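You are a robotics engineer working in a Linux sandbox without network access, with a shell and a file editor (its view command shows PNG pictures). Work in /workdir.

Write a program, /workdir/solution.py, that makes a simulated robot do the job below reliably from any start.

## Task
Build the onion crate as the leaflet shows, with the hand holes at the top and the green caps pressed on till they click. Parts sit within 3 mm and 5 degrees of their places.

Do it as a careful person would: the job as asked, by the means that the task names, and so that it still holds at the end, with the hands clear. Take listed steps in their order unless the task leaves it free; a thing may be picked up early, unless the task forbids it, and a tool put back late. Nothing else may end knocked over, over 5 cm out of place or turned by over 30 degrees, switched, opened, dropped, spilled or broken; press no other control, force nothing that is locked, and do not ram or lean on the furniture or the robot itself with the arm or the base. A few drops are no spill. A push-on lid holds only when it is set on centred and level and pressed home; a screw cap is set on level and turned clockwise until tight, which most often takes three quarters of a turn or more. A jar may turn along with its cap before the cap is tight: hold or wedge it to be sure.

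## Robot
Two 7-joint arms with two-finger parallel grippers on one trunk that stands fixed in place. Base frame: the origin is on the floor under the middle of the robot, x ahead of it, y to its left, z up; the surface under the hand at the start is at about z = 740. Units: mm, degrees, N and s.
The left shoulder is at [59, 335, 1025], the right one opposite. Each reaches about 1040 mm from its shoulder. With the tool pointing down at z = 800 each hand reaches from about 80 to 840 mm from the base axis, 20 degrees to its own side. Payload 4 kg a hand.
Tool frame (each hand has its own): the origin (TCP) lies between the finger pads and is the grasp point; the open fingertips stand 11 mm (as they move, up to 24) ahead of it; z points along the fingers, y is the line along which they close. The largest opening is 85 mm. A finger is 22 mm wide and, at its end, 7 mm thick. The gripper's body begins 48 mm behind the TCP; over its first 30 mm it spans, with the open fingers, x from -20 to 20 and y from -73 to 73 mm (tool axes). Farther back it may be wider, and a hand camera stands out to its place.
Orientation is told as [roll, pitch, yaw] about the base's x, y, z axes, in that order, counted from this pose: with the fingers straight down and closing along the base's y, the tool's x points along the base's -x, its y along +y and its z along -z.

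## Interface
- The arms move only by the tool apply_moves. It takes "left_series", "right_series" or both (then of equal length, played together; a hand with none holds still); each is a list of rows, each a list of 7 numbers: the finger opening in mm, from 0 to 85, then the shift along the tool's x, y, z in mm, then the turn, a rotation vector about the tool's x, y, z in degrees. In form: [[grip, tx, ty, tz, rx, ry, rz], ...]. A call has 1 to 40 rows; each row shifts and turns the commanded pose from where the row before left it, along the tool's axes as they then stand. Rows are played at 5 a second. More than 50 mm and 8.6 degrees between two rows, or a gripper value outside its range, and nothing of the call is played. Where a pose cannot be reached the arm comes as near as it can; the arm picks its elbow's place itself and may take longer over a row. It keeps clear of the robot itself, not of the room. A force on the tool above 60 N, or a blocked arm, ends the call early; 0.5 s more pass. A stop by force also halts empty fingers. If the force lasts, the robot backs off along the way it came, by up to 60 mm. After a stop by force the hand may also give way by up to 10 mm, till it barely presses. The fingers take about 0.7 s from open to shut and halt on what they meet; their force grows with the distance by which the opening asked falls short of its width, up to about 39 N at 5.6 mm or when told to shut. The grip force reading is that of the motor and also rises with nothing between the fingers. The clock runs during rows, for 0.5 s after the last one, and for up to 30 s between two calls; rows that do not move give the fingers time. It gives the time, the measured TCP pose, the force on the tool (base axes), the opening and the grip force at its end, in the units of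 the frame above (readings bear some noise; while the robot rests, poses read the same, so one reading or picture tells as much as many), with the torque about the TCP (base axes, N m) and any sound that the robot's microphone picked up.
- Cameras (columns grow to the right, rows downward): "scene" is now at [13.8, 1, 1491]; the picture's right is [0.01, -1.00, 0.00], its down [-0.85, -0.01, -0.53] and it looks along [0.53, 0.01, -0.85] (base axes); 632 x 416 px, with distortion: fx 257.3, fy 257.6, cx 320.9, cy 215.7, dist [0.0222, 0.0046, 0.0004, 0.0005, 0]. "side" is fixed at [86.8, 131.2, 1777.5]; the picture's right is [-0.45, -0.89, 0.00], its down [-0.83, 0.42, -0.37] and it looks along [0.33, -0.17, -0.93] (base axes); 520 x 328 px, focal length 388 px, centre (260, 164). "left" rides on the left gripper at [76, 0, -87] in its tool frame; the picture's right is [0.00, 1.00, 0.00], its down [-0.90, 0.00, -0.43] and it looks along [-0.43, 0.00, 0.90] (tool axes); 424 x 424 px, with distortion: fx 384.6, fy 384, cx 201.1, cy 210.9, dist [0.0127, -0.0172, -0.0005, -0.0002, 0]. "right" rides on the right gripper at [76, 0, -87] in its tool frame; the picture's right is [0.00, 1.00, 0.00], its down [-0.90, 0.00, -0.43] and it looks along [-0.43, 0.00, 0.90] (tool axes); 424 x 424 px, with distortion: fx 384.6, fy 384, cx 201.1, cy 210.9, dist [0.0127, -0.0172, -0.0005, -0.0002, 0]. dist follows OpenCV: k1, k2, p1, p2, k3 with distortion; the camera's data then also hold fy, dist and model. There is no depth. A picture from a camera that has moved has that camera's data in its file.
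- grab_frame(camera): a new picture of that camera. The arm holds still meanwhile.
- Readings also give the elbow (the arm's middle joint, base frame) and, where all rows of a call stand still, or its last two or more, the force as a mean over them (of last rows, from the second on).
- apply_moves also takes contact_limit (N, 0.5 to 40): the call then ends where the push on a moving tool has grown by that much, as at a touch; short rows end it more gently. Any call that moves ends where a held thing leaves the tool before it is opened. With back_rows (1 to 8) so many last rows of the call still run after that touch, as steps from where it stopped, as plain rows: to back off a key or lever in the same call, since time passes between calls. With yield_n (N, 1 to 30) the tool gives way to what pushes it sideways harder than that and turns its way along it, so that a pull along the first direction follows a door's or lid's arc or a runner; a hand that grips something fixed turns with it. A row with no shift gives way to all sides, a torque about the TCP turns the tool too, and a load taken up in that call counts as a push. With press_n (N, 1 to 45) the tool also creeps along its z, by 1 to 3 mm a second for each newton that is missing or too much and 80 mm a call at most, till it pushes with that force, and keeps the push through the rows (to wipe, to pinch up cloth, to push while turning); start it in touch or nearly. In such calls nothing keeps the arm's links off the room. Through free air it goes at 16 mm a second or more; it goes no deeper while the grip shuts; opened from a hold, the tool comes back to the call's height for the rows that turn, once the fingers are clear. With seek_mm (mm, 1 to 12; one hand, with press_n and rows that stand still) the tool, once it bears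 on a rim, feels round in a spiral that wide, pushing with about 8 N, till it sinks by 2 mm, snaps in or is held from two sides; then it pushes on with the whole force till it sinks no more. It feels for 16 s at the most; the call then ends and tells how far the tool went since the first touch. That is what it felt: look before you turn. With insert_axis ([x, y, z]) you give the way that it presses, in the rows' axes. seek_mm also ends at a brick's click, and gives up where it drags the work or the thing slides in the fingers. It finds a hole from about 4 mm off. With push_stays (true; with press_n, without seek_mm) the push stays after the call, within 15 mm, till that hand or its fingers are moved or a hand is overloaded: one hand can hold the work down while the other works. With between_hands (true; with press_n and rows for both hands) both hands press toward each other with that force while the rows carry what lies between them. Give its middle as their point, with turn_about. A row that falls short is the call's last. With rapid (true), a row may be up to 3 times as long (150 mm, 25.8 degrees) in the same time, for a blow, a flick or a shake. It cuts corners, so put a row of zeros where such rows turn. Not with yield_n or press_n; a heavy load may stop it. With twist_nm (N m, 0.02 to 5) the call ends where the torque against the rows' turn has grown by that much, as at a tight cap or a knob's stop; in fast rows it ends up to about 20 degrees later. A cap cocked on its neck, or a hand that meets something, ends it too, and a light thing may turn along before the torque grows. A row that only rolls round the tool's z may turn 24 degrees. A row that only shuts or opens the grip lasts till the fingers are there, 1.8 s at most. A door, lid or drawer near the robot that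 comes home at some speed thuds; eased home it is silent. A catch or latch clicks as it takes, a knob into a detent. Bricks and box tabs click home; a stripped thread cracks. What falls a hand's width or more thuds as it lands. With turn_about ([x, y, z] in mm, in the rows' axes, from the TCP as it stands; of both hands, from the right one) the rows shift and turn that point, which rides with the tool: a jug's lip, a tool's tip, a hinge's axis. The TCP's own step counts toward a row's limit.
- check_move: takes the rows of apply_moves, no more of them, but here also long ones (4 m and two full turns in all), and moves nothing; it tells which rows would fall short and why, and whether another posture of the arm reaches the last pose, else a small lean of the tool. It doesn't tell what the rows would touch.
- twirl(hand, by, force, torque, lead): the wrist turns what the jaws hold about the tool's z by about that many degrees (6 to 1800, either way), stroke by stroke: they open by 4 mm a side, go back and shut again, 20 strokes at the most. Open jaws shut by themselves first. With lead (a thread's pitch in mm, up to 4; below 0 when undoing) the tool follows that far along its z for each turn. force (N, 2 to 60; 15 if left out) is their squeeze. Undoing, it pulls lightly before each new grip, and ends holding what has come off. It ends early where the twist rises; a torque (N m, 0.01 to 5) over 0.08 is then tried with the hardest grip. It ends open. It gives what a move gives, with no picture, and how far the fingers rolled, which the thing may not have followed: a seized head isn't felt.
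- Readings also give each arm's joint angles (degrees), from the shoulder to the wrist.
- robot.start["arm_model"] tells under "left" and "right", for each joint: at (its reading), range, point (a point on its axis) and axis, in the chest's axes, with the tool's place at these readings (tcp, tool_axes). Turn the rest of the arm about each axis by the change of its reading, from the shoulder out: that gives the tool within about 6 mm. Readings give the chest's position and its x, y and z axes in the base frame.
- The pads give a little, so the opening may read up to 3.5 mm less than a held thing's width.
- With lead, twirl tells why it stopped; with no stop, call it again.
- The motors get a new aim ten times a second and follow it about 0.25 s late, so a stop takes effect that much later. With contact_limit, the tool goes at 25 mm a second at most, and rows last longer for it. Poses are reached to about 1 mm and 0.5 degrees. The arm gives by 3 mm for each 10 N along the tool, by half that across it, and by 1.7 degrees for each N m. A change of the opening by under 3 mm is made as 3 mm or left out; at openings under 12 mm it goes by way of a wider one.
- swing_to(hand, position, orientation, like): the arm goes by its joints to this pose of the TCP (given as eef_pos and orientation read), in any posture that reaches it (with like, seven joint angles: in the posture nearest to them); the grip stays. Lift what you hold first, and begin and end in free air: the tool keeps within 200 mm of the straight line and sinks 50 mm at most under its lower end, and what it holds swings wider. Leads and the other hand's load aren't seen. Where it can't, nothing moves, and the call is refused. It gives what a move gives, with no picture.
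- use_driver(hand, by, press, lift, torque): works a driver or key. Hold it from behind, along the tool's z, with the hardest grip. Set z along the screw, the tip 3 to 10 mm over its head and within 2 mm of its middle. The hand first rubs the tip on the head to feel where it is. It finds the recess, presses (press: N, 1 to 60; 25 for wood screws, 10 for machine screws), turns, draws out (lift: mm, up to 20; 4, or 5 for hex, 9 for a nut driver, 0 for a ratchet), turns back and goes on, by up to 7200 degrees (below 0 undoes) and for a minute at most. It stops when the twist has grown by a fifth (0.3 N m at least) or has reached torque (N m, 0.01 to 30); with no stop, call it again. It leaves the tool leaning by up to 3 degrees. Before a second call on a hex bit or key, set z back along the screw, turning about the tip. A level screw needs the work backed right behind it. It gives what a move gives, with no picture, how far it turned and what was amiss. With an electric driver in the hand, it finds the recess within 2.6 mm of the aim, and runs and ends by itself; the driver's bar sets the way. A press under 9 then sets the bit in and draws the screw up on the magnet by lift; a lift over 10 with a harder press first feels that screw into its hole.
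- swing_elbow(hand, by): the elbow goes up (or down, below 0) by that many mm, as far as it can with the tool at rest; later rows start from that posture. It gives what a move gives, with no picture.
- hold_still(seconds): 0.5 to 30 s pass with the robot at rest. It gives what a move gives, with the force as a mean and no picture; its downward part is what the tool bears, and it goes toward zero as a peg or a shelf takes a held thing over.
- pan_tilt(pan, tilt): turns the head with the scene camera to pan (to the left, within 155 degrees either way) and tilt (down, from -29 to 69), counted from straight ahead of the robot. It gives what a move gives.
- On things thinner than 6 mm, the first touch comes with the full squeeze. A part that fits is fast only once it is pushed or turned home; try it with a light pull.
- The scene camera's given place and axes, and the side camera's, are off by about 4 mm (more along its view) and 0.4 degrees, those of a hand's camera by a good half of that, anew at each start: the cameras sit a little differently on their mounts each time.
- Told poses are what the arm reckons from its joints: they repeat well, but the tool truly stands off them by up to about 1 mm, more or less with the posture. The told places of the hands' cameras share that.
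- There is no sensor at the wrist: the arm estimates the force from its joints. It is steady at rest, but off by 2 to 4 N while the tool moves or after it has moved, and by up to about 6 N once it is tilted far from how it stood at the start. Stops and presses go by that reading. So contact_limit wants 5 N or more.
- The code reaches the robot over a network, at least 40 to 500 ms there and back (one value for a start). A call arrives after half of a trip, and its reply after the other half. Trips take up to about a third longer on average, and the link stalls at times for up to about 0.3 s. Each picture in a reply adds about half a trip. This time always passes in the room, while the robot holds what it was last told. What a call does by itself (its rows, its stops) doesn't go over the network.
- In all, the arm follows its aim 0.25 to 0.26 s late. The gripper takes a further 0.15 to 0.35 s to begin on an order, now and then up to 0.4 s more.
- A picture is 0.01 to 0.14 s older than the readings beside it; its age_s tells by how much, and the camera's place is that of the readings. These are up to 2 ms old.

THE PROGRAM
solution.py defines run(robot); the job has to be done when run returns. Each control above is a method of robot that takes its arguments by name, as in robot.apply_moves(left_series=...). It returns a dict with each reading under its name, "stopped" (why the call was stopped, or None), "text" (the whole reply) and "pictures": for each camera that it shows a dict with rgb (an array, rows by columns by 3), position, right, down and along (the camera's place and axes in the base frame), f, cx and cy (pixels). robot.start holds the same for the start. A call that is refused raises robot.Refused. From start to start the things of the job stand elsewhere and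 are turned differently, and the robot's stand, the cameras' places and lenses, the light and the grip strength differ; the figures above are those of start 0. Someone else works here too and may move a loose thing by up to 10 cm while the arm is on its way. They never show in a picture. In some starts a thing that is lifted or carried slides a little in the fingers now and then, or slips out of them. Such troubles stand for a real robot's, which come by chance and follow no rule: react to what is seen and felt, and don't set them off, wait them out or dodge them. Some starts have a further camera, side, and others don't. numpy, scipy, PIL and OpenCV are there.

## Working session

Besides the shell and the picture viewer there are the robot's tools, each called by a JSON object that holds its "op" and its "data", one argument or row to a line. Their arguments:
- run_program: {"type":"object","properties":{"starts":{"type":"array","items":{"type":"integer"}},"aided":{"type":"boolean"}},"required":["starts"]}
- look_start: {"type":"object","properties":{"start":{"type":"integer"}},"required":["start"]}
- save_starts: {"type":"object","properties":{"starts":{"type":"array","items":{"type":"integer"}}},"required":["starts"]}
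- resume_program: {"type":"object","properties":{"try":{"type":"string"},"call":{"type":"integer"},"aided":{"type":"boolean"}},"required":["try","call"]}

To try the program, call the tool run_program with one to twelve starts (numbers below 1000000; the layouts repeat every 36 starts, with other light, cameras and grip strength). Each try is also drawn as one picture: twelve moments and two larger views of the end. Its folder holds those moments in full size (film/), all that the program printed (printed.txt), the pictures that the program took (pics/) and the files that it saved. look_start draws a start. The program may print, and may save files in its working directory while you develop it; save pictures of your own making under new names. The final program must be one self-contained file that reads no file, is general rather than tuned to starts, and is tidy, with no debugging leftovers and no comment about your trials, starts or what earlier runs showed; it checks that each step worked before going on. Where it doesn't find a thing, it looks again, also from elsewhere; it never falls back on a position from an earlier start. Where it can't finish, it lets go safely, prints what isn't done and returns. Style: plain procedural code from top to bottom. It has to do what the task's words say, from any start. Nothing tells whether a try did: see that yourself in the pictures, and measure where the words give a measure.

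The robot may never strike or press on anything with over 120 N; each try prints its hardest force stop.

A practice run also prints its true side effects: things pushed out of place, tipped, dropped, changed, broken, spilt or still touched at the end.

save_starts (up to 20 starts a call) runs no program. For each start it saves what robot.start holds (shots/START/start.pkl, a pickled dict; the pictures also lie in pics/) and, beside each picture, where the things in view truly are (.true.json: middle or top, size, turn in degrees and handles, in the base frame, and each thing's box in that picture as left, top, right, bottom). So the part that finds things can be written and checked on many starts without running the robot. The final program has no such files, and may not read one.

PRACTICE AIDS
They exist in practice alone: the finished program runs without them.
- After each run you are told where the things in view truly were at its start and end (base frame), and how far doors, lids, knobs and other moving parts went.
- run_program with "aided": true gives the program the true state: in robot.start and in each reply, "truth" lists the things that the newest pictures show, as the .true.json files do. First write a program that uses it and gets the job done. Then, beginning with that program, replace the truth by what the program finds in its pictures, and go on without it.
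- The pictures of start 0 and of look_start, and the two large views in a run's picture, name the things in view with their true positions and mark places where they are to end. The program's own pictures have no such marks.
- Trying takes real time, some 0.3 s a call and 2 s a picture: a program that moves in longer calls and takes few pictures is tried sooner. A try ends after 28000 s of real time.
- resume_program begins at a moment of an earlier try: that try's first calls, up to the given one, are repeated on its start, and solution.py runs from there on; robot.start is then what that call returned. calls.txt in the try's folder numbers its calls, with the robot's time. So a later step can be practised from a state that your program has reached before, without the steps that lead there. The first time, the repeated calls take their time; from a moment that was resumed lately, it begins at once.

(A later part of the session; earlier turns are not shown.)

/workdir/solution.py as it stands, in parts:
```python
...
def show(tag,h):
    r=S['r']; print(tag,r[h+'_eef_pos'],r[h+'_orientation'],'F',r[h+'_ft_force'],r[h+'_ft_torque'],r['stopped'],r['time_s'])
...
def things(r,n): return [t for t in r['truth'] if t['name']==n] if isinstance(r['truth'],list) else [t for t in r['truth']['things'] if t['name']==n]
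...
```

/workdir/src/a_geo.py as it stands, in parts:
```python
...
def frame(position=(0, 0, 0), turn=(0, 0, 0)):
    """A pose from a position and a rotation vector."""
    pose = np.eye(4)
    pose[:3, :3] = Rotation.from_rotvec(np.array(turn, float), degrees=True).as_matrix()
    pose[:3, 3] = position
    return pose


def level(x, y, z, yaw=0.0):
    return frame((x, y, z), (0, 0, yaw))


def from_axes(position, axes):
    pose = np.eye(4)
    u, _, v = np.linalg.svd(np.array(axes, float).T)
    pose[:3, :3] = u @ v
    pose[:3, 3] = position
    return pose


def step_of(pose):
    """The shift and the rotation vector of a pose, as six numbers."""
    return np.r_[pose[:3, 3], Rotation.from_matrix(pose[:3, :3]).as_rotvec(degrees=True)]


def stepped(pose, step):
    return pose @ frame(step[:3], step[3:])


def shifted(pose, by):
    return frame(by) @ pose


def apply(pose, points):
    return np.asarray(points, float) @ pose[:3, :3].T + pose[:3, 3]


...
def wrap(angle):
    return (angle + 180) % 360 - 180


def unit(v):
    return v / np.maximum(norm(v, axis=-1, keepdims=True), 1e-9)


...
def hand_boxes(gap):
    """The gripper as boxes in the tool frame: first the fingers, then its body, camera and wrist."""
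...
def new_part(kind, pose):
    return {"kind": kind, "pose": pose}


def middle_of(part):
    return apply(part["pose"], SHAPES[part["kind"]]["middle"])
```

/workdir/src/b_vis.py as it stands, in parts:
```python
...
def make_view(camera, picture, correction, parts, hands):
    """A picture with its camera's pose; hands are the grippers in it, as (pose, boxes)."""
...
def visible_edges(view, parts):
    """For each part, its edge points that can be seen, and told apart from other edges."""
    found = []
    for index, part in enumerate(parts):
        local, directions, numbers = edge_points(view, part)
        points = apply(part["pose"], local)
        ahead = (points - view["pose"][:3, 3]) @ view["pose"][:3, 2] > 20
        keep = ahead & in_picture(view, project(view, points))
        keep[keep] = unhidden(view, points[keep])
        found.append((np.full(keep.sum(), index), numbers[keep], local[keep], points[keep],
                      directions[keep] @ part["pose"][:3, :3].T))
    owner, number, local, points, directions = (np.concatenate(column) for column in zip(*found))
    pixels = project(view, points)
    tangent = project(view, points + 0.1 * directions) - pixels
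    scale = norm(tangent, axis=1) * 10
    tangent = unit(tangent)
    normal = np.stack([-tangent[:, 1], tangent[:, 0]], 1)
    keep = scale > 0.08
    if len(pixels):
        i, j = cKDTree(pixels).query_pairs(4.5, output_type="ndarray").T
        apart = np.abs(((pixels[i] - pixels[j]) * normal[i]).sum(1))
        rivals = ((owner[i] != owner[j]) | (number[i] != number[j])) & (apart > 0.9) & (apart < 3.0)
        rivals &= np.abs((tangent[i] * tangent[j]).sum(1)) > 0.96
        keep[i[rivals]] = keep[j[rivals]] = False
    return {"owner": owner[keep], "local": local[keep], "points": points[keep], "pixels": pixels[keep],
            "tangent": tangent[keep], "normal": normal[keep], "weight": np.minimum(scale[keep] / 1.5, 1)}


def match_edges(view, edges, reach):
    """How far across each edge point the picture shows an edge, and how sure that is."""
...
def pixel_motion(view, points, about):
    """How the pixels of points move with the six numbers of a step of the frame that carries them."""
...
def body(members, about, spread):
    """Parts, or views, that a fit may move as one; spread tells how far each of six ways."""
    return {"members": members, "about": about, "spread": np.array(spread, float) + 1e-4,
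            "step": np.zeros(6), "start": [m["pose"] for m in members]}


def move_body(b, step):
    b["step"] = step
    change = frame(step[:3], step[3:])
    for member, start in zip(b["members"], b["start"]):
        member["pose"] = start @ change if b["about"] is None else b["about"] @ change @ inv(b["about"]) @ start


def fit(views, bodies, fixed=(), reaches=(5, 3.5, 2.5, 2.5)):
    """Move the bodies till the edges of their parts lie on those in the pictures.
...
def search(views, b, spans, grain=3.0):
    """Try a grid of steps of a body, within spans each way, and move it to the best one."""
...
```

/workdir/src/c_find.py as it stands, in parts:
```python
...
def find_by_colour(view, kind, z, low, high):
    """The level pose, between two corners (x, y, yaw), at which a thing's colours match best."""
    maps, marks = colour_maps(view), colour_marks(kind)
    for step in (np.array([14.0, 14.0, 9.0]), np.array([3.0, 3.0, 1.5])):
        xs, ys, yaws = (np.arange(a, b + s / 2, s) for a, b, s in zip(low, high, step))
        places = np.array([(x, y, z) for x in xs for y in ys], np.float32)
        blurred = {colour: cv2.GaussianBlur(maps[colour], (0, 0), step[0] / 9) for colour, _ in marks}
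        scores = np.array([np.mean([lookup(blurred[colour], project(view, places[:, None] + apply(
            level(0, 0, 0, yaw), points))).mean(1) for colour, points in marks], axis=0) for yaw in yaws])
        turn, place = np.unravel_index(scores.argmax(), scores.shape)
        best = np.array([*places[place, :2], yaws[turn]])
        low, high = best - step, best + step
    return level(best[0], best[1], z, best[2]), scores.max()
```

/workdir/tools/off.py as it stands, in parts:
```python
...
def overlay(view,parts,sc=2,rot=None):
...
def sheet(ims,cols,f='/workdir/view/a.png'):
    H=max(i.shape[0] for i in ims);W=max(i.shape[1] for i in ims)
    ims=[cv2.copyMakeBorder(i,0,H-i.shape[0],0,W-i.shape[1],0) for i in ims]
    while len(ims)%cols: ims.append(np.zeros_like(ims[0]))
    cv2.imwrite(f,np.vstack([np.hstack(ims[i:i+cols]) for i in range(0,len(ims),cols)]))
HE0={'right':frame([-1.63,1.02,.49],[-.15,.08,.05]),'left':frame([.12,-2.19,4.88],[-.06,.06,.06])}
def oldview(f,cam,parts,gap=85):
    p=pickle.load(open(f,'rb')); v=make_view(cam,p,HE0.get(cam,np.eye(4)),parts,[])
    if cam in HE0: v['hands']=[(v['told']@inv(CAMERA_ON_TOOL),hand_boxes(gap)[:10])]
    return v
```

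```bash
cd /workdir; python3 - <<'E'
s=open('src/c_find.py').read()
s=s.replace('''        turn, place = np.unravel_index(scores.argmax(), scores.shape)
        best = np.array([*places[place, :2], yaws[turn]])
        low, high = best - step, best + step
''','''        turn, place = np.nonzero(scores >= scores.max() - (0.02 if step[0] < 5 else 0))
        best = np.c_[places[place, :2], yaws[turn]].mean(0)
        low, high = best - 1.3 * step, best + 1.3 * step
''')
open('src/c_find.py','w').write(s)
E
cat > src/d_move.py <<'E'
# ---------------------------------------------------------------- moving

OTHER = {"left": "right", "right": "left"}
SIDE = {"left": 1, "right": -1}
SAFE_HEIGHT = TABLE + 168
HOME_JOINTS = {"left": [-13, 31, -50, 81, 24, 79, 90], "right": [2, 21, -38, 83, 13, 80, 90]}

job = {}


def tool_pose(position, yaw=0.0, lean=(0, 0)):
    """A tool pose that points down, leant about its level axes and then turned by yaw."""
    pose = level(*position, yaw) @ frame(turn=(*lean, 0))
    pose[:3, :3] = pose[:3, :3] @ FINGERS_DOWN
    return pose


def yaw_and_lean(pose):
    x, y, z, w = Rotation.from_matrix(pose[:3, :3] @ FINGERS_DOWN).as_quat()
    yaw = np.degrees(2 * np.arctan2(z, w))
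    rest = level(0, 0, 0, -yaw)[:3, :3] @ pose[:3, :3] @ FINGERS_DOWN
    return yaw, Rotation.from_matrix(rest).as_rotvec(degrees=True)[:2]


def measured(hand):
    pose = frame(job["now"][hand + "_eef_pos"])
    pose[:3, :3] = Rotation.from_euler("xyz", job["now"][hand + "_orientation"], degrees=True).as_matrix() @ FINGERS_DOWN
    return pose


def opening(hand):
    return job["now"][hand + "_finger_gap"]


def posture(hand, pose):
    """The arm's wrist and elbow for a tool pose, its last joint's angle, and how near its limits it is."""
    shoulder = job[hand]["shoulder"]
    wrist = pose[:3, 3] - 310 * pose[:3, 2]
    span = norm(wrist - shoulder)
    way = (wrist - shoulder) / span
    along = min((421 ** 2 - 314 ** 2 + span ** 2) / (2 * span), 421)
    outward = unit(np.array([-way[1], way[0], 0]))
    raised = UP / norm(way[:2]) - way * way[2] / norm(way[:2])
    elbow = shoulder + along * way + np.sqrt(421 ** 2 - along ** 2) * (0.9 * raised + 0.43 * SIDE[hand] * outward)
    forearm = unit(wrist - elbow) @ pose[:3, :3]
    pitch, roll = np.degrees(np.arccos(forearm[2])), np.degrees(np.arctan2(forearm[1], forearm[0]))
    over = np.array([(span - 680) / 45, (280 - span) / 33, (pitch - 98) / 16, (35 - pitch) / 20, (abs(roll) - 135) / 25])
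    return {"wrist": wrist, "elbow": elbow, "roll": roll, "strain": max(over.max(), 0)}


def arms_apart(hand, pose, other_pose):
    """About how much room there is between the two arms with their tools at these poses."""
    arms = []
    for name, tool in ((hand, pose), (OTHER[hand], other_pose)):
        arm = posture(name, tool)
        arms.append(np.vstack([apply(tool, [(0, 0, -20), (55, 0, -100), (0, 0, -90), (10, 0, -200)]),
                               np.linspace(arm["wrist"], arm["elbow"], 5)]))
    return norm(arms[0][:, None] - arms[1], axis=2).min() - 130


def box_corners(boxes):
    return np.array([corner for box in boxes for corner in itertools.product(*box.reshape(3, 2))])


def underside(hand, grip=None):
    """Points in the tool frame that tell how low the hand and what it holds reach."""
    points = box_corners(hand_boxes(opening(hand) if grip is None else grip))
    part = job[hand]["holds"]
    if part is None:
        return points
    return np.vstack([points, apply(job[hand]["in hand"], box_corners(SHAPES[part["kind"]]["bounds"]))])


def raised(pose, points):
    """The pose, lifted as far as needed to keep these points above everything on the table."""
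    return shifted(pose, UP * max(SAFE_HEIGHT - apply(pose, points)[:, 2].min(), 0))


def over_the_top(hand, start, goal, points):
    """Poses from start to goal at a safe height, turning the way round that the wrist allows."""
    a, b = raised(start, points), raised(goal, points)
    (yaw_a, lean_a), (yaw_b, lean_b) = yaw_and_lean(a), yaw_and_lean(b)
    short = wrap(yaw_b - yaw_a)
    paths = []
    for turn in (short, short - np.copysign(360, short)):
        count = int(max(norm(b[:3, 3] - a[:3, 3]) / 45, np.hypot(turn, norm(lean_b - lean_a)) / 8)) + 1
        paths.append([raised(tool_pose(a[:3, 3] + t * (b[:3, 3] - a[:3, 3]), yaw_a + t * turn,
                                       lean_a + t * (lean_b - lean_a)), points) for t in np.linspace(0, 1, count + 1)])
    jumps = [np.abs(np.diff([posture(hand, pose)["roll"] for pose in path])).max() > 180 for path in paths]
    return paths[int(jumps[0] and not jumps[1])]


def rows_through(start, poses, grip, stride=48.0, turn=8.4):
    """Rows that lead from a pose through the given ones in straight lines."""
    rows = []
    for pose in poses:
        step = step_of(inv(start) @ pose)
        count = int(np.ceil(max(norm(step[:3]) / stride, norm(step[3:]) / turn) - 1e-3))
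        for k in range(count):
            shift = frame(turn=-step[3:] * k / count)[:3, :3] @ step[:3] / count
            rows.append([float(v) for v in (grip, *shift, *step[3:] / count)])
        start = pose if count else start
    return rows


def can_reach(hand, poses):
    """Whether the arm can pass through these poses from where it is."""
    rows = rows_through(job[hand]["aim"], poses, job[hand]["grip"], 1000, 90)
    reply = job["robot"].check_move(**{hand + "_series": rows}) if rows else {}
    log("   check", len(rows), reply.get(hand + " hand would fall short"))  #DEV
    return not reply.get(hand + " hand would fall short")


def move(hand, poses, stride=48.0, rest=0, **options):
    """Move through poses and then rest for some rows. Returns why it was stopped, or None."""
    state = job[hand]
    rows = rows_through(state["aim"], poses, state["grip"], stride) + [[float(state["grip"])] + [0.0] * 6] * rest
    lag = measured(hand)[:3, 3] - state["aim"][:3, 3]
    for first in range(0, len(rows), 40):
        job["now"] = job["robot"].apply_moves(**{hand + "_series": rows[first:first + 40]}, **options)
        trail = [state["aim"]]
        for row in rows[first:first + 40]:
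            trail.append(stepped(trail[-1], np.array(row[1:])))
        state["aim"] = trail[-1]
        if job["now"]["stopped"]:
            state["aim"] = point_on_trail(trail, shifted(measured(hand), -lag))
        off = step_of(inv(state["aim"]) @ measured(hand))
        if norm(off[:3]) > 8 or norm(off[3:]) > 2.5:
            log("   resync", hand, off, job["now"]["text"])  #DEV
            state["aim"] = measured(hand)
            return job["now"]["stopped"] or "fell short"
        if job["now"]["stopped"]:
            return job["now"]["stopped"]
    return None


def point_on_trail(trail, pose):
    """The pose on a trail of poses that is nearest to the given one."""
    between = [stepped(a, t * step_of(inv(a) @ b)) for a, b in zip(trail, trail[1:]) for t in np.linspace(0, 1, 21)]
    return min(between, key=lambda p: norm(p[:3, 3] - pose[:3, 3]) + 60 * norm(p[:3, :3] - pose[:3, :3]))


def set_grip(hand, grip):
    job[hand]["grip"] = grip
    return move(hand, [], rest=5)


def travel(hand, goal, rest=0):
    return move(hand, over_the_top(hand, job[hand]["aim"], goal, underside(hand)) + [goal], rest=rest)


def clearance(pose, grip, things):
    """How near the hand at a pose comes to the table and to these things."""
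    boxes = hand_boxes(grip)
    corners = apply(pose, box_corners(boxes))
    room = corners[:, 2].min() - TABLE
    for thing in things:
        form = SHAPES[thing["kind"]]
        if norm(middle_of(thing) - pose[:3, 3]) < 450:
            wire = apply(inv(pose) @ thing["pose"], form["wire"])
            room = min(room, distance_to_boxes(wire, boxes),
                       distance_to_boxes(apply(inv(thing["pose"]), corners), form["bounds"]))
    return room


def distance_to_boxes(points, boxes):
    outside = np.maximum(boxes[:, None, 0::2] - points, points - boxes[:, None, 1::2])
    return np.sqrt((np.maximum(outside, 0) ** 2).sum(2).min())


# ---------------------------------------------------------------- looking

def look(camera):
    """A new picture. A hand's picture also tells where its tool, and so what it holds, truly is."""
    picture = job["robot"].grab_frame(camera=camera)["pictures"][camera]
    view = make_view(camera, picture, job[camera]["correction"] if camera in OTHER else np.eye(4), job["things"], [])
    for hand in OTHER:
        boxes = hand_boxes(opening(hand))
        if hand == camera:
            view["tool"] = view["told"] @ inv(CAMERA_ON_TOOL)
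            view["hands"].append((view["tool"], boxes[:10]))
        else:
            view["hands"].append((measured(hand), boxes))
    return view


def aimed_at(target, distance, yaw, lean):
    """The tool pose that puts the target in the middle of its camera's picture."""
    camera = tool_pose((0, 0, 0), yaw, lean) @ CAMERA_ON_TOOL
    return tool_pose(target - distance * camera[:3, 2] - camera[:3, 3], yaw, lean)


def go_to_view(hand, target, distance, misfit, others=None):
    """Bring a hand's camera to a good place to see a target from; misfit rates a line of sight."""
    others = [job[OTHER[hand]]["aim"]] if others is None else others
    points = underside(hand)
    here = posture(hand, job[hand]["aim"])["roll"]
    choices = []
    for yaw, lean_x, lean_y in itertools.product(range(0, 360, 15), (-36, -18, 0, 18, 36), (-45, -30, -15, 0, 15, 30)):
        for farther in (0, 70, 140):
            pose = aimed_at(target, distance + farther, yaw, (lean_x, lean_y))
            arm = posture(hand, pose)
            if arm["strain"] < 0.8 and apply(pose, points)[:, 2].min() > SAFE_HEIGHT - 2:
                cost = misfit((pose @ CAMERA_ON_TOOL)[:3, 2]) + farther / 100 + 2 * arm["strain"] ** 2
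                cost += np.hypot(lean_x, lean_y) / 100 + abs(arm["roll"] - here) / 400
                choices.append((cost + norm(pose[:3, 3] - job[hand]["aim"][:3, 3]) / 1000, pose))
    tries = 0
    for _, pose in sorted(choices, key=lambda choice: choice[0]):
        if min(arms_apart(hand, pose, other) for other in others) > 50 and clearance(pose, 85, [job["leaflet"]]) > 30:
            if can_reach(hand, thinned(over_the_top(hand, job[hand]["aim"], pose, points))):
                return travel(hand, pose, rest=2) is None
            tries += 1
            if tries == 8:
                break
    return False


def thinned(path):
    return path[:-1:4] + path[-1:]


def park(hand):
    """Out to the hand's own side, clear of the scene camera's view and of the other arm."""
    return travel(hand, tool_pose((400, SIDE[hand] * 520, TABLE + 330), SIDE[hand] * 90))


E
cat > src/e_job.py <<'E'
# ---------------------------------------------------------------- getting to know the table

def resting(part, across=3.0, turn=2.0):
    """A body for a part that stands on something: it can only have shifted and turned level."""
    return body([part], frame(middle_of(part)), (across, across, 0.3, 0.3, 0.3, turn))


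def wake_up(robot):
    """Note where the arms are, and bring both into a known posture at the sides."""
    start = robot.start
    job.clear()
    job.update(robot=robot, now=start, things=[])
    chest = from_axes(start["chest position"], start["chest axes"])
    for hand in OTHER:
        job[hand] = {"aim": measured(hand), "grip": 85, "holds": None, "correction": np.eye(4),
                     "shoulder": apply(chest, start["arm_model"][hand]["point"][1])}
    for hand in OTHER:
        move(hand, [shifted(job[hand]["aim"], UP * max(TABLE + 330 - job[hand]["aim"][2, 3], 0))])
        position = [400.0, SIDE[hand] * 520.0, TABLE + 330]
        job["now"] = robot.swing_to(hand=hand, position=position, orientation=[0, 0, SIDE[hand] * 90],
                                    like=HOME_JOINTS[hand])
        job[hand]["aim"] = tool_pose(position, SIDE[hand] * 90)
        log(hand, job["now"][hand + "_joint angles"], posture(hand, job[hand]["aim"])["roll"])  #DEV
    job["now"] = robot.pan_tilt(pan=0, tilt=56)


def survey():
    """Find the board, the two mats with their parts and the leaflet in the scene picture."""
    view = look("scene")
    for kind, z, low, high in (("board", TABLE + 18, (250, -350, -90), (820, 350, 81)),
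                               ("left mat", MAT, (150, 0, -27), (620, 620, 27)),
                               ("right mat", MAT, (230, -620, -27), (700, 0, 27))):
        pose, score = find_by_colour(view, kind, z, low, high)
        log(kind, step_of(pose), score)  #DEV
        job[kind] = new_part(kind, pose)
        job[kind]["parts"] = [new_part(name, pose @ place) for name, place in LAID_OUT.get(kind, [])]
        job["things"] += [job[kind]] + job[kind]["parts"]
    x, y = job["board"]["pose"][:2, 3]
    pose, score = find_by_colour(view, "leaflet", TABLE, (x + 60, y - 250, -27), (x + 350, y + 250, 27))
    job["leaflet"] = new_part("leaflet", pose @ LEAFLET_LEAN)
    job["things"].append(job["leaflet"])


def calibrate(hand):
    """Look at the hand's own mat from several sides, to place its parts and the camera on its mount."""
    mat = job[hand + " mat"]
    target = np.mean([middle_of(part) for part in mat["parts"]], axis=0)
    together = body([mat] + mat["parts"], frame(target), (15, 15, 0.3, 0.05, 0.05, 3))
    mount = body([], None, (2.5, 2.5, 3.5, 0.3, 0.3, 0.3))
    for roll in (50, 15, -45, -125, 125):
        poses = [aimed_at(target, 310, yaw, (0, 0)) for yaw in range(0, 360, 5)]
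        pose = min(poses, key=lambda p: abs(posture(hand, p)["roll"] + SIDE[hand] * roll))
        if posture(hand, pose)["strain"] > 1 or travel(hand, raised(pose, underside(hand)), rest=3):
            continue
        view = look(hand)
        mount["members"].append(view), mount["start"].append(view["told"])
        move_body(mount, mount["step"])
        if len(mount["members"]) == 1:
            search([view], together, (22, 22, 0, 0, 0, 3), 5.0)
            search([view], together, (4, 4, 0, 0, 0, 1), 2.0)
        fit(mount["members"], [together, mount], reaches=(7, 5, 3.5, 2.5))
        log(hand, roll, job["now"][hand + "_joint angles"], mount["step"], together["step"], np.array([p["found"] for p in mat["parts"]]))  #DEV
    fit(mount["members"], [mount] + [resting(part, 1.0, 1.0) for part in [mat] + mat["parts"]], reaches=(3.5, 2.5, 2.5))
    job[hand]["correction"] = frame(mount["step"][:3], mount["step"][3:])
    log(hand, mount["step"], mount["doubt"], np.array([p["found"] for p in mat["parts"]]))  #DEV
    keep("cal_" + hand, mount["members"])  #DEV


E
cat > src/z_run.py <<'E'
def run(robot):
    wake_up(robot)
    survey()
    for hand in OTHER:
        calibrate(hand)
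        park(hand)
E
cat > src/dev.py <<'E'


# ---- development hooks
import pickle, time
np.set_printoptions(precision=2, suppress=True, linewidth=200)
LOG = open("log.txt", "w")
KEPT = [0]
def log(*a):
    print("%6.1f" % job["now"]["time_s"], *[round(float(x), 2) if isinstance(x, (float, np.floating)) else x for x in a], file=LOG, flush=True)
def keep(name, views):
    KEPT[0] += 1
    slim = lambda p: {k: v for k, v in p.items() if k in ("kind", "pose", "found", "shown", "placed")}
    out = []
    for v in views:
        d = {k: x for k, x in v.items() if k not in ("image", "parts", "edge maps", "colours")}
        d["png"] = cv2.imencode(".png", np.round(v["image"] * 255).astype(np.uint8))[1]
        d["parts"] = [slim(p) for p in v["parts"]]
        out.append(d)
    pickle.dump(out, open("k%03d_%s.pkl" % (KEPT[0], name.replace(" ", "_")), "wb"))
E
cat > tools/build.sh <<'E'
#!/bin/bash
# build.sh [final]
cd /workdir
if [ "$1" = final ]; then cat src/[a-z]_*.py | grep -v '#DEV' > solution.py; else cat src/[a-z]_*.py src/dev.py $2 > solution.py; fi
python3 -m py_compile solution.py && wc -l solution.py
E
chmod +x tools/build.sh; tools/build.sh
cat >> tools/off.py <<'E'
def log(*a): print(*a)
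def keep(*a): pass
def kept(f):
    vs=pickle.load(open(glob.glob(f)[0],'rb'))
    for v in vs: v['image']=cv2.imdecode(v['png'],-1).astype(np.float32)/255; v['parts']=vs[0]['parts']
    return vs
E
cat > tools/show.py <<'E'
# show.py cols scale files... : overlays of kept views
exec(open('/workdir/tools/off.py').read())
ims=[]
for f in sys.argv[3:]:
    for v in kept(f):
        im=overlay(v,[p for p in v['parts'] if p['kind']!='leaflet'],float(sys.argv[2])); cv2.putText(im,f.split('/')[-1][:-4]+' '+v['camera'],(3,14),0,0.5,(0,255,255),1); ims.append(im)
sheet(ims,int(sys.argv[1]))
E
```

```text
863 solution.py
```

{"op": "run_program", "data": {
  "starts": [0,19]
}}

```text
start 0: the program ran to its end; ended at 78 s after 28 calls; force stops 0; side effects: none; picture: runs/009_start0/film.png
truly, at the start (base frame, mm): bottom board middle [535.0, 30.0, 749.0], turned -90.0 degrees; slat middle [360.0, 320.0, 765.0], turned -90.0 degrees; slat middle [398.0, 320.0, 765.0], turned -90.0 degrees; slat middle [436.0, 320.0, 765.0], turned -90.0 degrees; slat middle [474.0, 320.0, 765.0], turned -90.0 degrees; slat middle [512.0, 320.0, 765.0], turned -90.0 degrees; slat middle [550.0, 320.0, 765.0], turned -90.0 degrees; top rail middle [582.0, 320.0, 761.0], turned -90.0 degrees; top rail middle [630.0, 320.0, 761.0], turned -90.0 degrees; corner post middle [446.0, -158.0, 820.0], turned -91.0 degrees; corner post middle [445.0, -222.0, 820.0], turned -91.0 degrees; corner post middle [443.0, -286.0, 820.0], turned -91.0 degrees; corner post middle [442.0, -350.0, 820.0], turned -91.0 degrees; end board middle [524.0, -256.0, 799.0], turned -91.0 degrees; end board middle [589.0, -257.0, 799.0], turned -91.0 degrees; ball cap middle [380.0,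 -130.0, 759.0], turned -152.0 degrees
truly, at the end (base frame, mm): bottom board middle [535.0, 30.0, 749.0], turned -90.0 degrees; slat middle [360.0, 320.0, 765.0], turned -90.0 degrees; slat middle [398.0, 320.0, 765.0], turned -90.0 degrees; slat middle [436.0, 320.0, 765.0], turned -90.0 degrees; slat middle [474.0, 320.0, 765.0], turned -90.0 degrees; slat middle [512.0, 320.0, 765.0], turned -90.0 degrees; slat middle [550.0, 320.0, 765.0], turned -90.0 degrees; top rail middle [582.0, 320.0, 761.0], turned -90.0 degrees; top rail middle [630.0, 320.0, 761.0], turned -90.0 degrees; corner post middle [446.0, -158.0, 820.0], turned -91.0 degrees; corner post middle [445.0, -222.0, 820.0], turned -91.0 degrees; corner post middle [443.0, -286.0, 820.0], turned -91.0 degrees; corner post middle [442.0, -350.0, 820.0], turned -91.0 degrees; end board middle [524.0, -256.0, 799.0], turned -91.0 degrees; end board middle [589.0, -257.0, 799.0], turned -91.0 degrees; ball cap middle [380.0, -130.0, 759.0], turned -152.0 degrees

start 19: the program ran to its end; ended at 76 s after 28 calls; force stops 0; side effects: none; picture: runs/009_start19/film.png
truly, at the start (base frame, mm): bottom board middle [469.0, -18.0, 749.0], turned -94.0 degrees; slat middle [260.0, 270.0, 765.0], turned -90.0 degrees; slat middle [298.0, 270.0, 765.0], turned -90.0 degrees; slat middle [336.0, 270.0, 765.0], turned -90.0 degrees; slat middle [374.0, 270.0, 765.0], turned -90.0 degrees; slat middle [412.0, 270.0, 765.0], turned -90.0 degrees; slat middle [450.0, 270.0, 765.0], turned -90.0 degrees; top rail middle [482.0, 270.0, 761.0], turned -90.0 degrees; top rail middle [530.0, 270.0, 761.0], turned -90.0 degrees; corner post middle [360.0, -214.0, 820.0], turned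 -90.0 degrees; corner post middle [360.0, -278.0, 820.0], turned -90.0 degrees; corner post middle [360.0, -342.0, 820.0], turned -90.0 degrees; corner post middle [360.0, -406.0, 820.0], turned -90.0 degrees; end board middle [440.0, -310.0, 799.0], turned -90.0 degrees; end board middle [505.0, -310.0, 799.0], turned -90.0 degrees; ball cap middle [232.0, -225.0, 759.0], turned 87.0 degrees
truly, at the end (base frame, mm): bottom board middle [469.0, -18.0, 749.0], turned -94.0 degrees; slat middle [260.0, 270.0, 765.0], turned -90.0 degrees; slat middle [298.0, 270.0, 765.0], turned -90.0 degrees; slat middle [336.0, 270.0, 765.0], turned -90.0 degrees; slat middle [374.0, 270.0, 765.0], turned -90.0 degrees; slat middle [412.0, 270.0, 765.0], turned -90.0 degrees; slat middle [450.0, 270.0, 765.0], turned -90.0 degrees; top rail middle [482.0, 270.0, 761.0], turned -90.0 degrees; top rail middle [530.0, 270.0, 761.0], turned -90.0 degrees; corner post middle [360.0, -214.0, 820.0], turned -90.0 degrees; corner post middle [360.0, -278.0, 820.0], turned -90.0 degrees; corner post middle [360.0, -342.0, 820.0], turned -90.0 degrees; corner post middle [360.0, -406.0, 820.0], turned -90.0 degrees; end board middle [440.0, -310.0, 799.0], turned -90.0 degrees; end board middle [505.0, -310.0, 799.0], turned -90.0 degrees; ball cap middle [232.0, -225.0, 759.0], turned 87.0 degrees
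```

```bash
cd /workdir; cat runs/009_start0/log.txt runs/009_start19/log.txt; python3 tools/show.py 4 1.1 runs/009_start0/k001* runs/009_start0/k002*
```

```text
   3.8 left [-46.7, 12.4, -21.7, 89.0, 4.7, 79.5, 114.5] -98.08
   7.6 right [-30.2, 11.0, -1.1, 89.7, 0.3, 79.2, 119.1] 98.19
   8.9 board [531.11  35.86 758.     0.     0.   -89.61] 0.92
   8.9 left mat [362.94 324.53 748.     0.     0.     0.16] 0.88
   8.9 right mat [ 445.6 -248.4  748.     0.     0.    -1.6] 0.82
  13.1 left 50 [-9.7, 26.4, -25.6, 92.4, 12.2, 64.1, 61.0] [-0.09 -1.28  5.52 -0.37 -0.12 -0.05] [-2.68 -2.88  0.04 -0.01  0.   -0.13] [0.96 0.98 0.96 0.97 1.   0.93 0.99 0.98]
  17.1 left 15 [-4.7, 28.6, -14.9, 86.6, 7.8, 65.7, 28.2] [ 1.11 -2.47  4.47 -0.11 -0.14 -0.11] [-3.2  -5.74  0.04 -0.03 -0.   -0.07] [0.97 0.98 0.97 0.98 0.98 0.89 0.98 0.98]
  21.5 left -45 [-1.6, 28.4, 1.5, 85.7, -1.0, 65.8, -21.6] [ 0.7  -1.83  4.62 -0.02 -0.01 -0.  ] [-3.54 -5.66  0.04 -0.04  0.07 -0.12] [0.98 0.98 0.97 0.98 0.98 0.89 1.   0.99]
  26.7 left -125 [8.1, 21.1, 20.9, 98.8, -8.6, 61.7, -89.2] [ 0.42 -2.27  4.73 -0.07  0.01 -0.07] [-3.38 -5.45  0.03  0.02  0.06 -0.06] [0.97 0.97 0.94 0.98 0.98 0.91 0.97 0.99]
  36.7 left 125 [-22.8, 19.6, -35.6, 104.5, 13.3, 59.9, 137.0] [ 0.05 -2.47  4.78 -0.12  0.07 -0.16] [-3.42 -5.4   0.01  0.01  0.05  0.05] [0.96 0.96 0.95 0.98 0.98 0.92 0.97 0.99]
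  36.7 left [-0.05 -2.26  5.16 -0.1   0.09 -0.15] [0.39 0.13 0.12 0.02 0.07 0.14] [0.97 0.96 0.97 0.98 0.98 0.92 0.98 0.99]
  47.2 right 50 [9.0, 21.3, -12.7, 88.3, 4.9, 70.9, 67.5] [ 0.01 -0.4   0.92 -0.5  -0.02 -0.  ] [-0.14 -5.44  0.01  0.01 -0.    0.27] [0.91 0.85 0.94 0.76 0.97 0.9 ]
  50.8 right 15 [12.5, 24.9, -3.8, 82.1, 1.6, 73.1, 33.9] [ 1.72 -1.68  0.51 -0.72 -0.43 -0.26] [-0.49 -5.41  0.01 -0.01 -0.05  0.32] [0.85 0.8  0.75 0.7  0.86 0.82]
  55.5 right -45 [14.9, 25.3, 12.1, 81.6, -5.5, 73.7, -22.1] [-0.64 -0.8   0.66 -0.54 -0.1  -0.03] [-1.28 -5.17  0.01 -0.01  0.05  0.22] [0.88 0.88 0.87 0.84 0.83 0.94]
  60.9 right -125 [25.1, 17.4, 29.3, 95.2, -8.9, 69.7, -93.6] [-0.81 -1.05  0.69 -0.58 -0.06 -0.02] [-1.21 -5.17  0.01 -0.03  0.05  0.24] [0.86 0.87 0.87 0.83 0.86 0.94]
  71.3 right 125 [0.7, 13.0, -16.9, 100.1, 4.2, 67.3, 145.9] [-1.03 -1.02  0.69 -0.57 -0.01  0.01] [-1.21 -5.16  0.01 -0.05  0.05  0.24] [0.88 0.89 0.88 0.85 0.84 0.91]
  71.3 right [-1.39 -0.16  0.68 -0.39  0.06  0.07] [0.43 0.17 0.16 0.03 0.08 0.16] [0.91 0.91 0.92 0.89 0.85 0.89]
   4.1 left [-45.9, 12.4, -20.6, 88.8, 4.3, 79.7, 115.1] -98.09
   9.0 right [-28.4, 10.9, 1.4, 89.8, -0.5, 79.2, 119.9] 98.15
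  10.3 board [456.87 -19.32 758.    -0.    -0.   -92.88] 1.0
  10.3 left mat [252.84 268.44 748.     0.     0.     0.48] 0.92
  10.3 right mat [ 356.1  -311.6   748.      0.      0.      1.27] 0.9
  14.4 left 50 [-10.6, 13.4, -36.6, 112.1, 9.1, 57.5, 69.7] [ 0.18  0.31 -1.63 -0.1  -0.25 -0.13] [ 7.01  1.66 -0.01 -0.    0.01 -0.56] [0.97 0.97 0.95 1.   0.98 0.96 0.95 0.97]
  18.0 left 15 [-4.5, 16.4, -27.0, 106.9, 8.5, 58.7, 34.1] [ 0.99 -0.56 -2.28  0.01 -0.28 -0.18] [ 6.07  0.18 -0.01 -0.02  0.02 -0.51] [0.97 0.98 0.97 0.99 0.98 0.98 0.98 0.8 ]
  22.1 left -45 [-0.6, 16.7, -10.4, 104.6, 3.7, 59.3, -21.2] [ 0.02  0.03 -2.33  0.12 -0.17 -0.1 ] [ 6.45  0.14 -0.02 -0.06  0.1  -0.54] [0.97 0.98 0.97 0.99 0.98 0.96 0.98 0.89]
  27.2 left -125 [4.5, 7.9, 4.9, 115.9, -1.0, 56.2, -94.1] [ 0.03 -0.13 -2.16  0.05 -0.15 -0.11] [ 6.26  0.45 -0.04 -0.02  0.11 -0.52] [0.96 0.97 0.97 0.99 0.98 0.96 0.98 0.92]
  37.2 left 125 [-5.2, 3.3, -20.5, 121.5, 1.3, 55.3, 153.5] [ 0.25 -0.24 -2.24  0.04 -0.18 -0.06] [ 6.3   0.4  -0.03 -0.01  0.14 -0.58] [0.97 0.97 0.98 0.99 0.99 0.96 0.99 0.94]
  37.2 left [ 0.24 -0.09 -2.15  0.06 -0.19 -0.07] [0.39 0.12 0.11 0.02 0.07 0.14] [0.96 0.98 0.98 0.99 0.98 0.96 0.98 0.94]
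  47.3 right 50 [-0.8, 8.2, -15.5, 105.8, 2.3, 66.3, 74.6] [-0.06  0.48 -2.02 -0.54 -0.12 -0.07] [ 1.84 -0.87 -0.02  0.01 -0.   -1.16] [0.87 0.8  0.84 0.87 0.96 0.83]
  50.8 right 15 [1.8, 12.1, -9.4, 100.7, 2.2, 67.2, 38.1] [ 4.7  -2.28 -3.11 -0.76 -0.37 -0.37] [ 5.42  0.74 -0.01 -0.01 -0.07 -0.99] [0.79 0.73 0.74 0.72 0.92 0.78]
  55.2 right -45 [2.7, 13.2, 3.7, 99.0, -0.9, 67.8, -18.7] [ 2.18 -1.17 -2.68 -0.55  0.07  0.01] [ 4.93  0.77 -0.02  0.02  0.01 -1.15] [0.91 0.85 0.86 0.87 0.97 0.96]
  59.9 right -125 [6.7, 4.3, 14.5, 110.0, -1.2, 65.9, -96.8] [ 2.16 -1.48 -2.53 -0.6   0.1   0.05] [ 5.01  0.67 -0.01  0.02  0.   -1.17] [0.9  0.89 0.87 0.89 0.96 0.95]
  70.0 right 125 [7.7, -0.7, 0.0, 115.0, -0.1, 65.5, 152.0] [ 1.97 -1.56 -2.65 -0.62  0.13  0.08] [ 5.08  0.71 -0.01  0.01 -0.04 -1.18] [0.88 0.89 0.86 0.88 0.92 0.94]
  70.0 right [ 1.89 -0.44 -2.29 -0.4   0.15  0.13] [0.43 0.18 0.16 0.03 0.08 0.16] [0.92 0.91 0.9  0.89 0.91 0.93]
```

View /workdir/view/a.png

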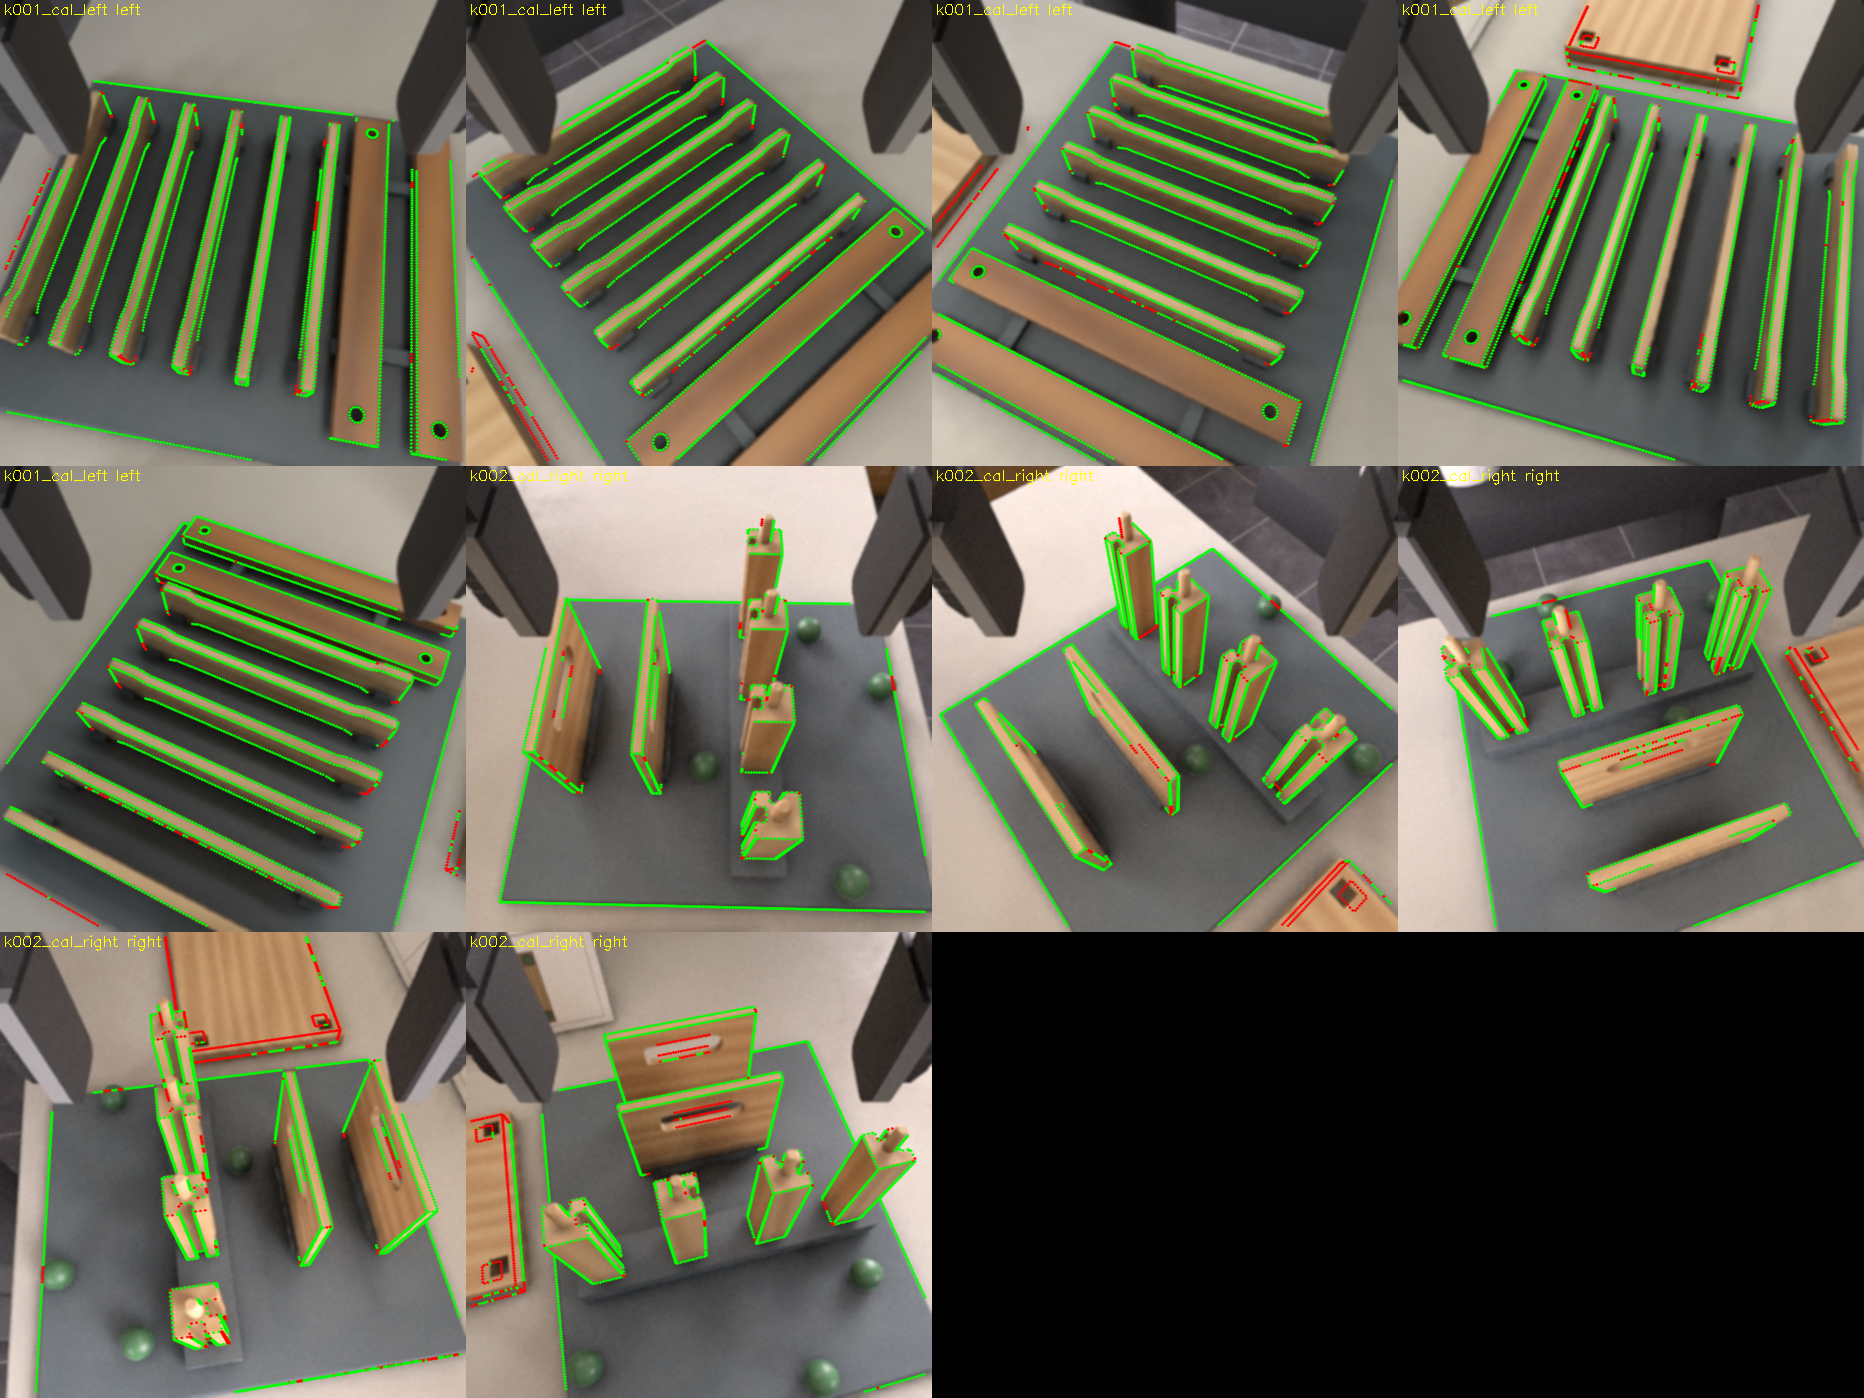

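```bash
cd /workdir; sed -i 's/(0.9 \* raised + 0.43 \* SIDE\[hand\] \* outward)/(0.97 * raised + 0.24 * SIDE[hand] * outward)/' src/d_move.py
sed -i 's|return {"owner": owner\[keep\], "local": local\[keep\],|return {"owner": owner[keep], "local": local[keep], "number": number[keep],|' src/b_vis.py
cat >> tools/off.py <<'E'
def edge_report(groups,kinds,reach=4,least=0.2):
    acc={}
    for views,parts in groups:
      for v in views:
        e=visible_edges(v,parts); off,sure=match_edges(v,e,reach)
        for k,p in enumerate(parts):
            if p['kind'] not in kinds: continue
            m=(e['owner']==k)&(sure>0.3)
            J=np.einsum('ni,nij->nj',e['normal'][m],pixel_motion(v,e['points'][m],p['pose']))[:,:3]
            for n,j,o,l in zip(e['number'][m],J,off[m],e['local'][m]): acc.setdefault((p['kind'],n),[]).append(np.r_[j,o,l])
    for (kind,n),a in sorted(acc.items()):
        a=np.array(a)
        if len(a)<12: continue
        w=np.ones(len(a))
        for it in range(8):
            N=(a[:,:3].T*w)@a[:,:3]+np.eye(3)*1.0; x=np.linalg.solve(N,(a[:,:3].T*w)@a[:,3]); r=a[:,3]-a[:,:3]@x; w=1/(1+(r/0.5)**2)
        if norm(x)>least: print(kind,n,len(a),'from',a[:,4:].min(0),'to',a[:,4:].max(0),'off',x,'res %.2f'%np.median(abs(r)))
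E
cat > /tmp/t4.py <<'E'
exec(open('/workdir/tools/off.py').read())
vs=kept('runs/009_start0/k002*'); P=vs[0]['parts']
for v in vs: v['pose']=v['told']@HE0['right']
import os
for n in 'endside hole post0 post1 post2 post3 postside postside2 postside3'.split():
    f=f'runs/003_start0/{n}.pkl'; c=pickle.load(open(f,'rb'))['name']
    if c=='right': vs.append(oldview(f,c,P))
i=[k for k,p in enumerate(P) if p['kind']=='right mat'][0]; R=P[i:i+7]
B=[body([p],frame(middle_of(p)),(1,1,.02,.05,.05,1)) for p in R]+[body([v],None,(.3,.3,.3,.03,.03,.03)) for v in vs]
fit(vs,B)
for p in R: print(p['kind'],step_of(inv(R[0]['pose'])@p['pose']),p['found'])
edge_report([(vs,R)],('post','end board','right mat'))
vs=kept('runs/009_start0/k001*'); P=vs[0]['parts']
i=[k for k,p in enumerate(P) if p['kind']=='left mat'][0]; R=P[i:i+9]
for p in R: print(p['kind'],step_of(inv(R[0]['pose'])@p['pose']))
edge_report([(vs,R)],('slat','rail','left mat'),5,0.25)
E
python3 /tmp/t4.py
```

```text
Traceback (most recent call last):
  File "/tmp/t4.py", line 6, in <module>
    f=f'runs/003_start0/{n}.pkl'; c=pickle.load(open(f,'rb'))['name']
                                    ~~~~~~~~~~~~~~~~~~~~~~~~~^^^^^^^^
KeyError: 'name'
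```

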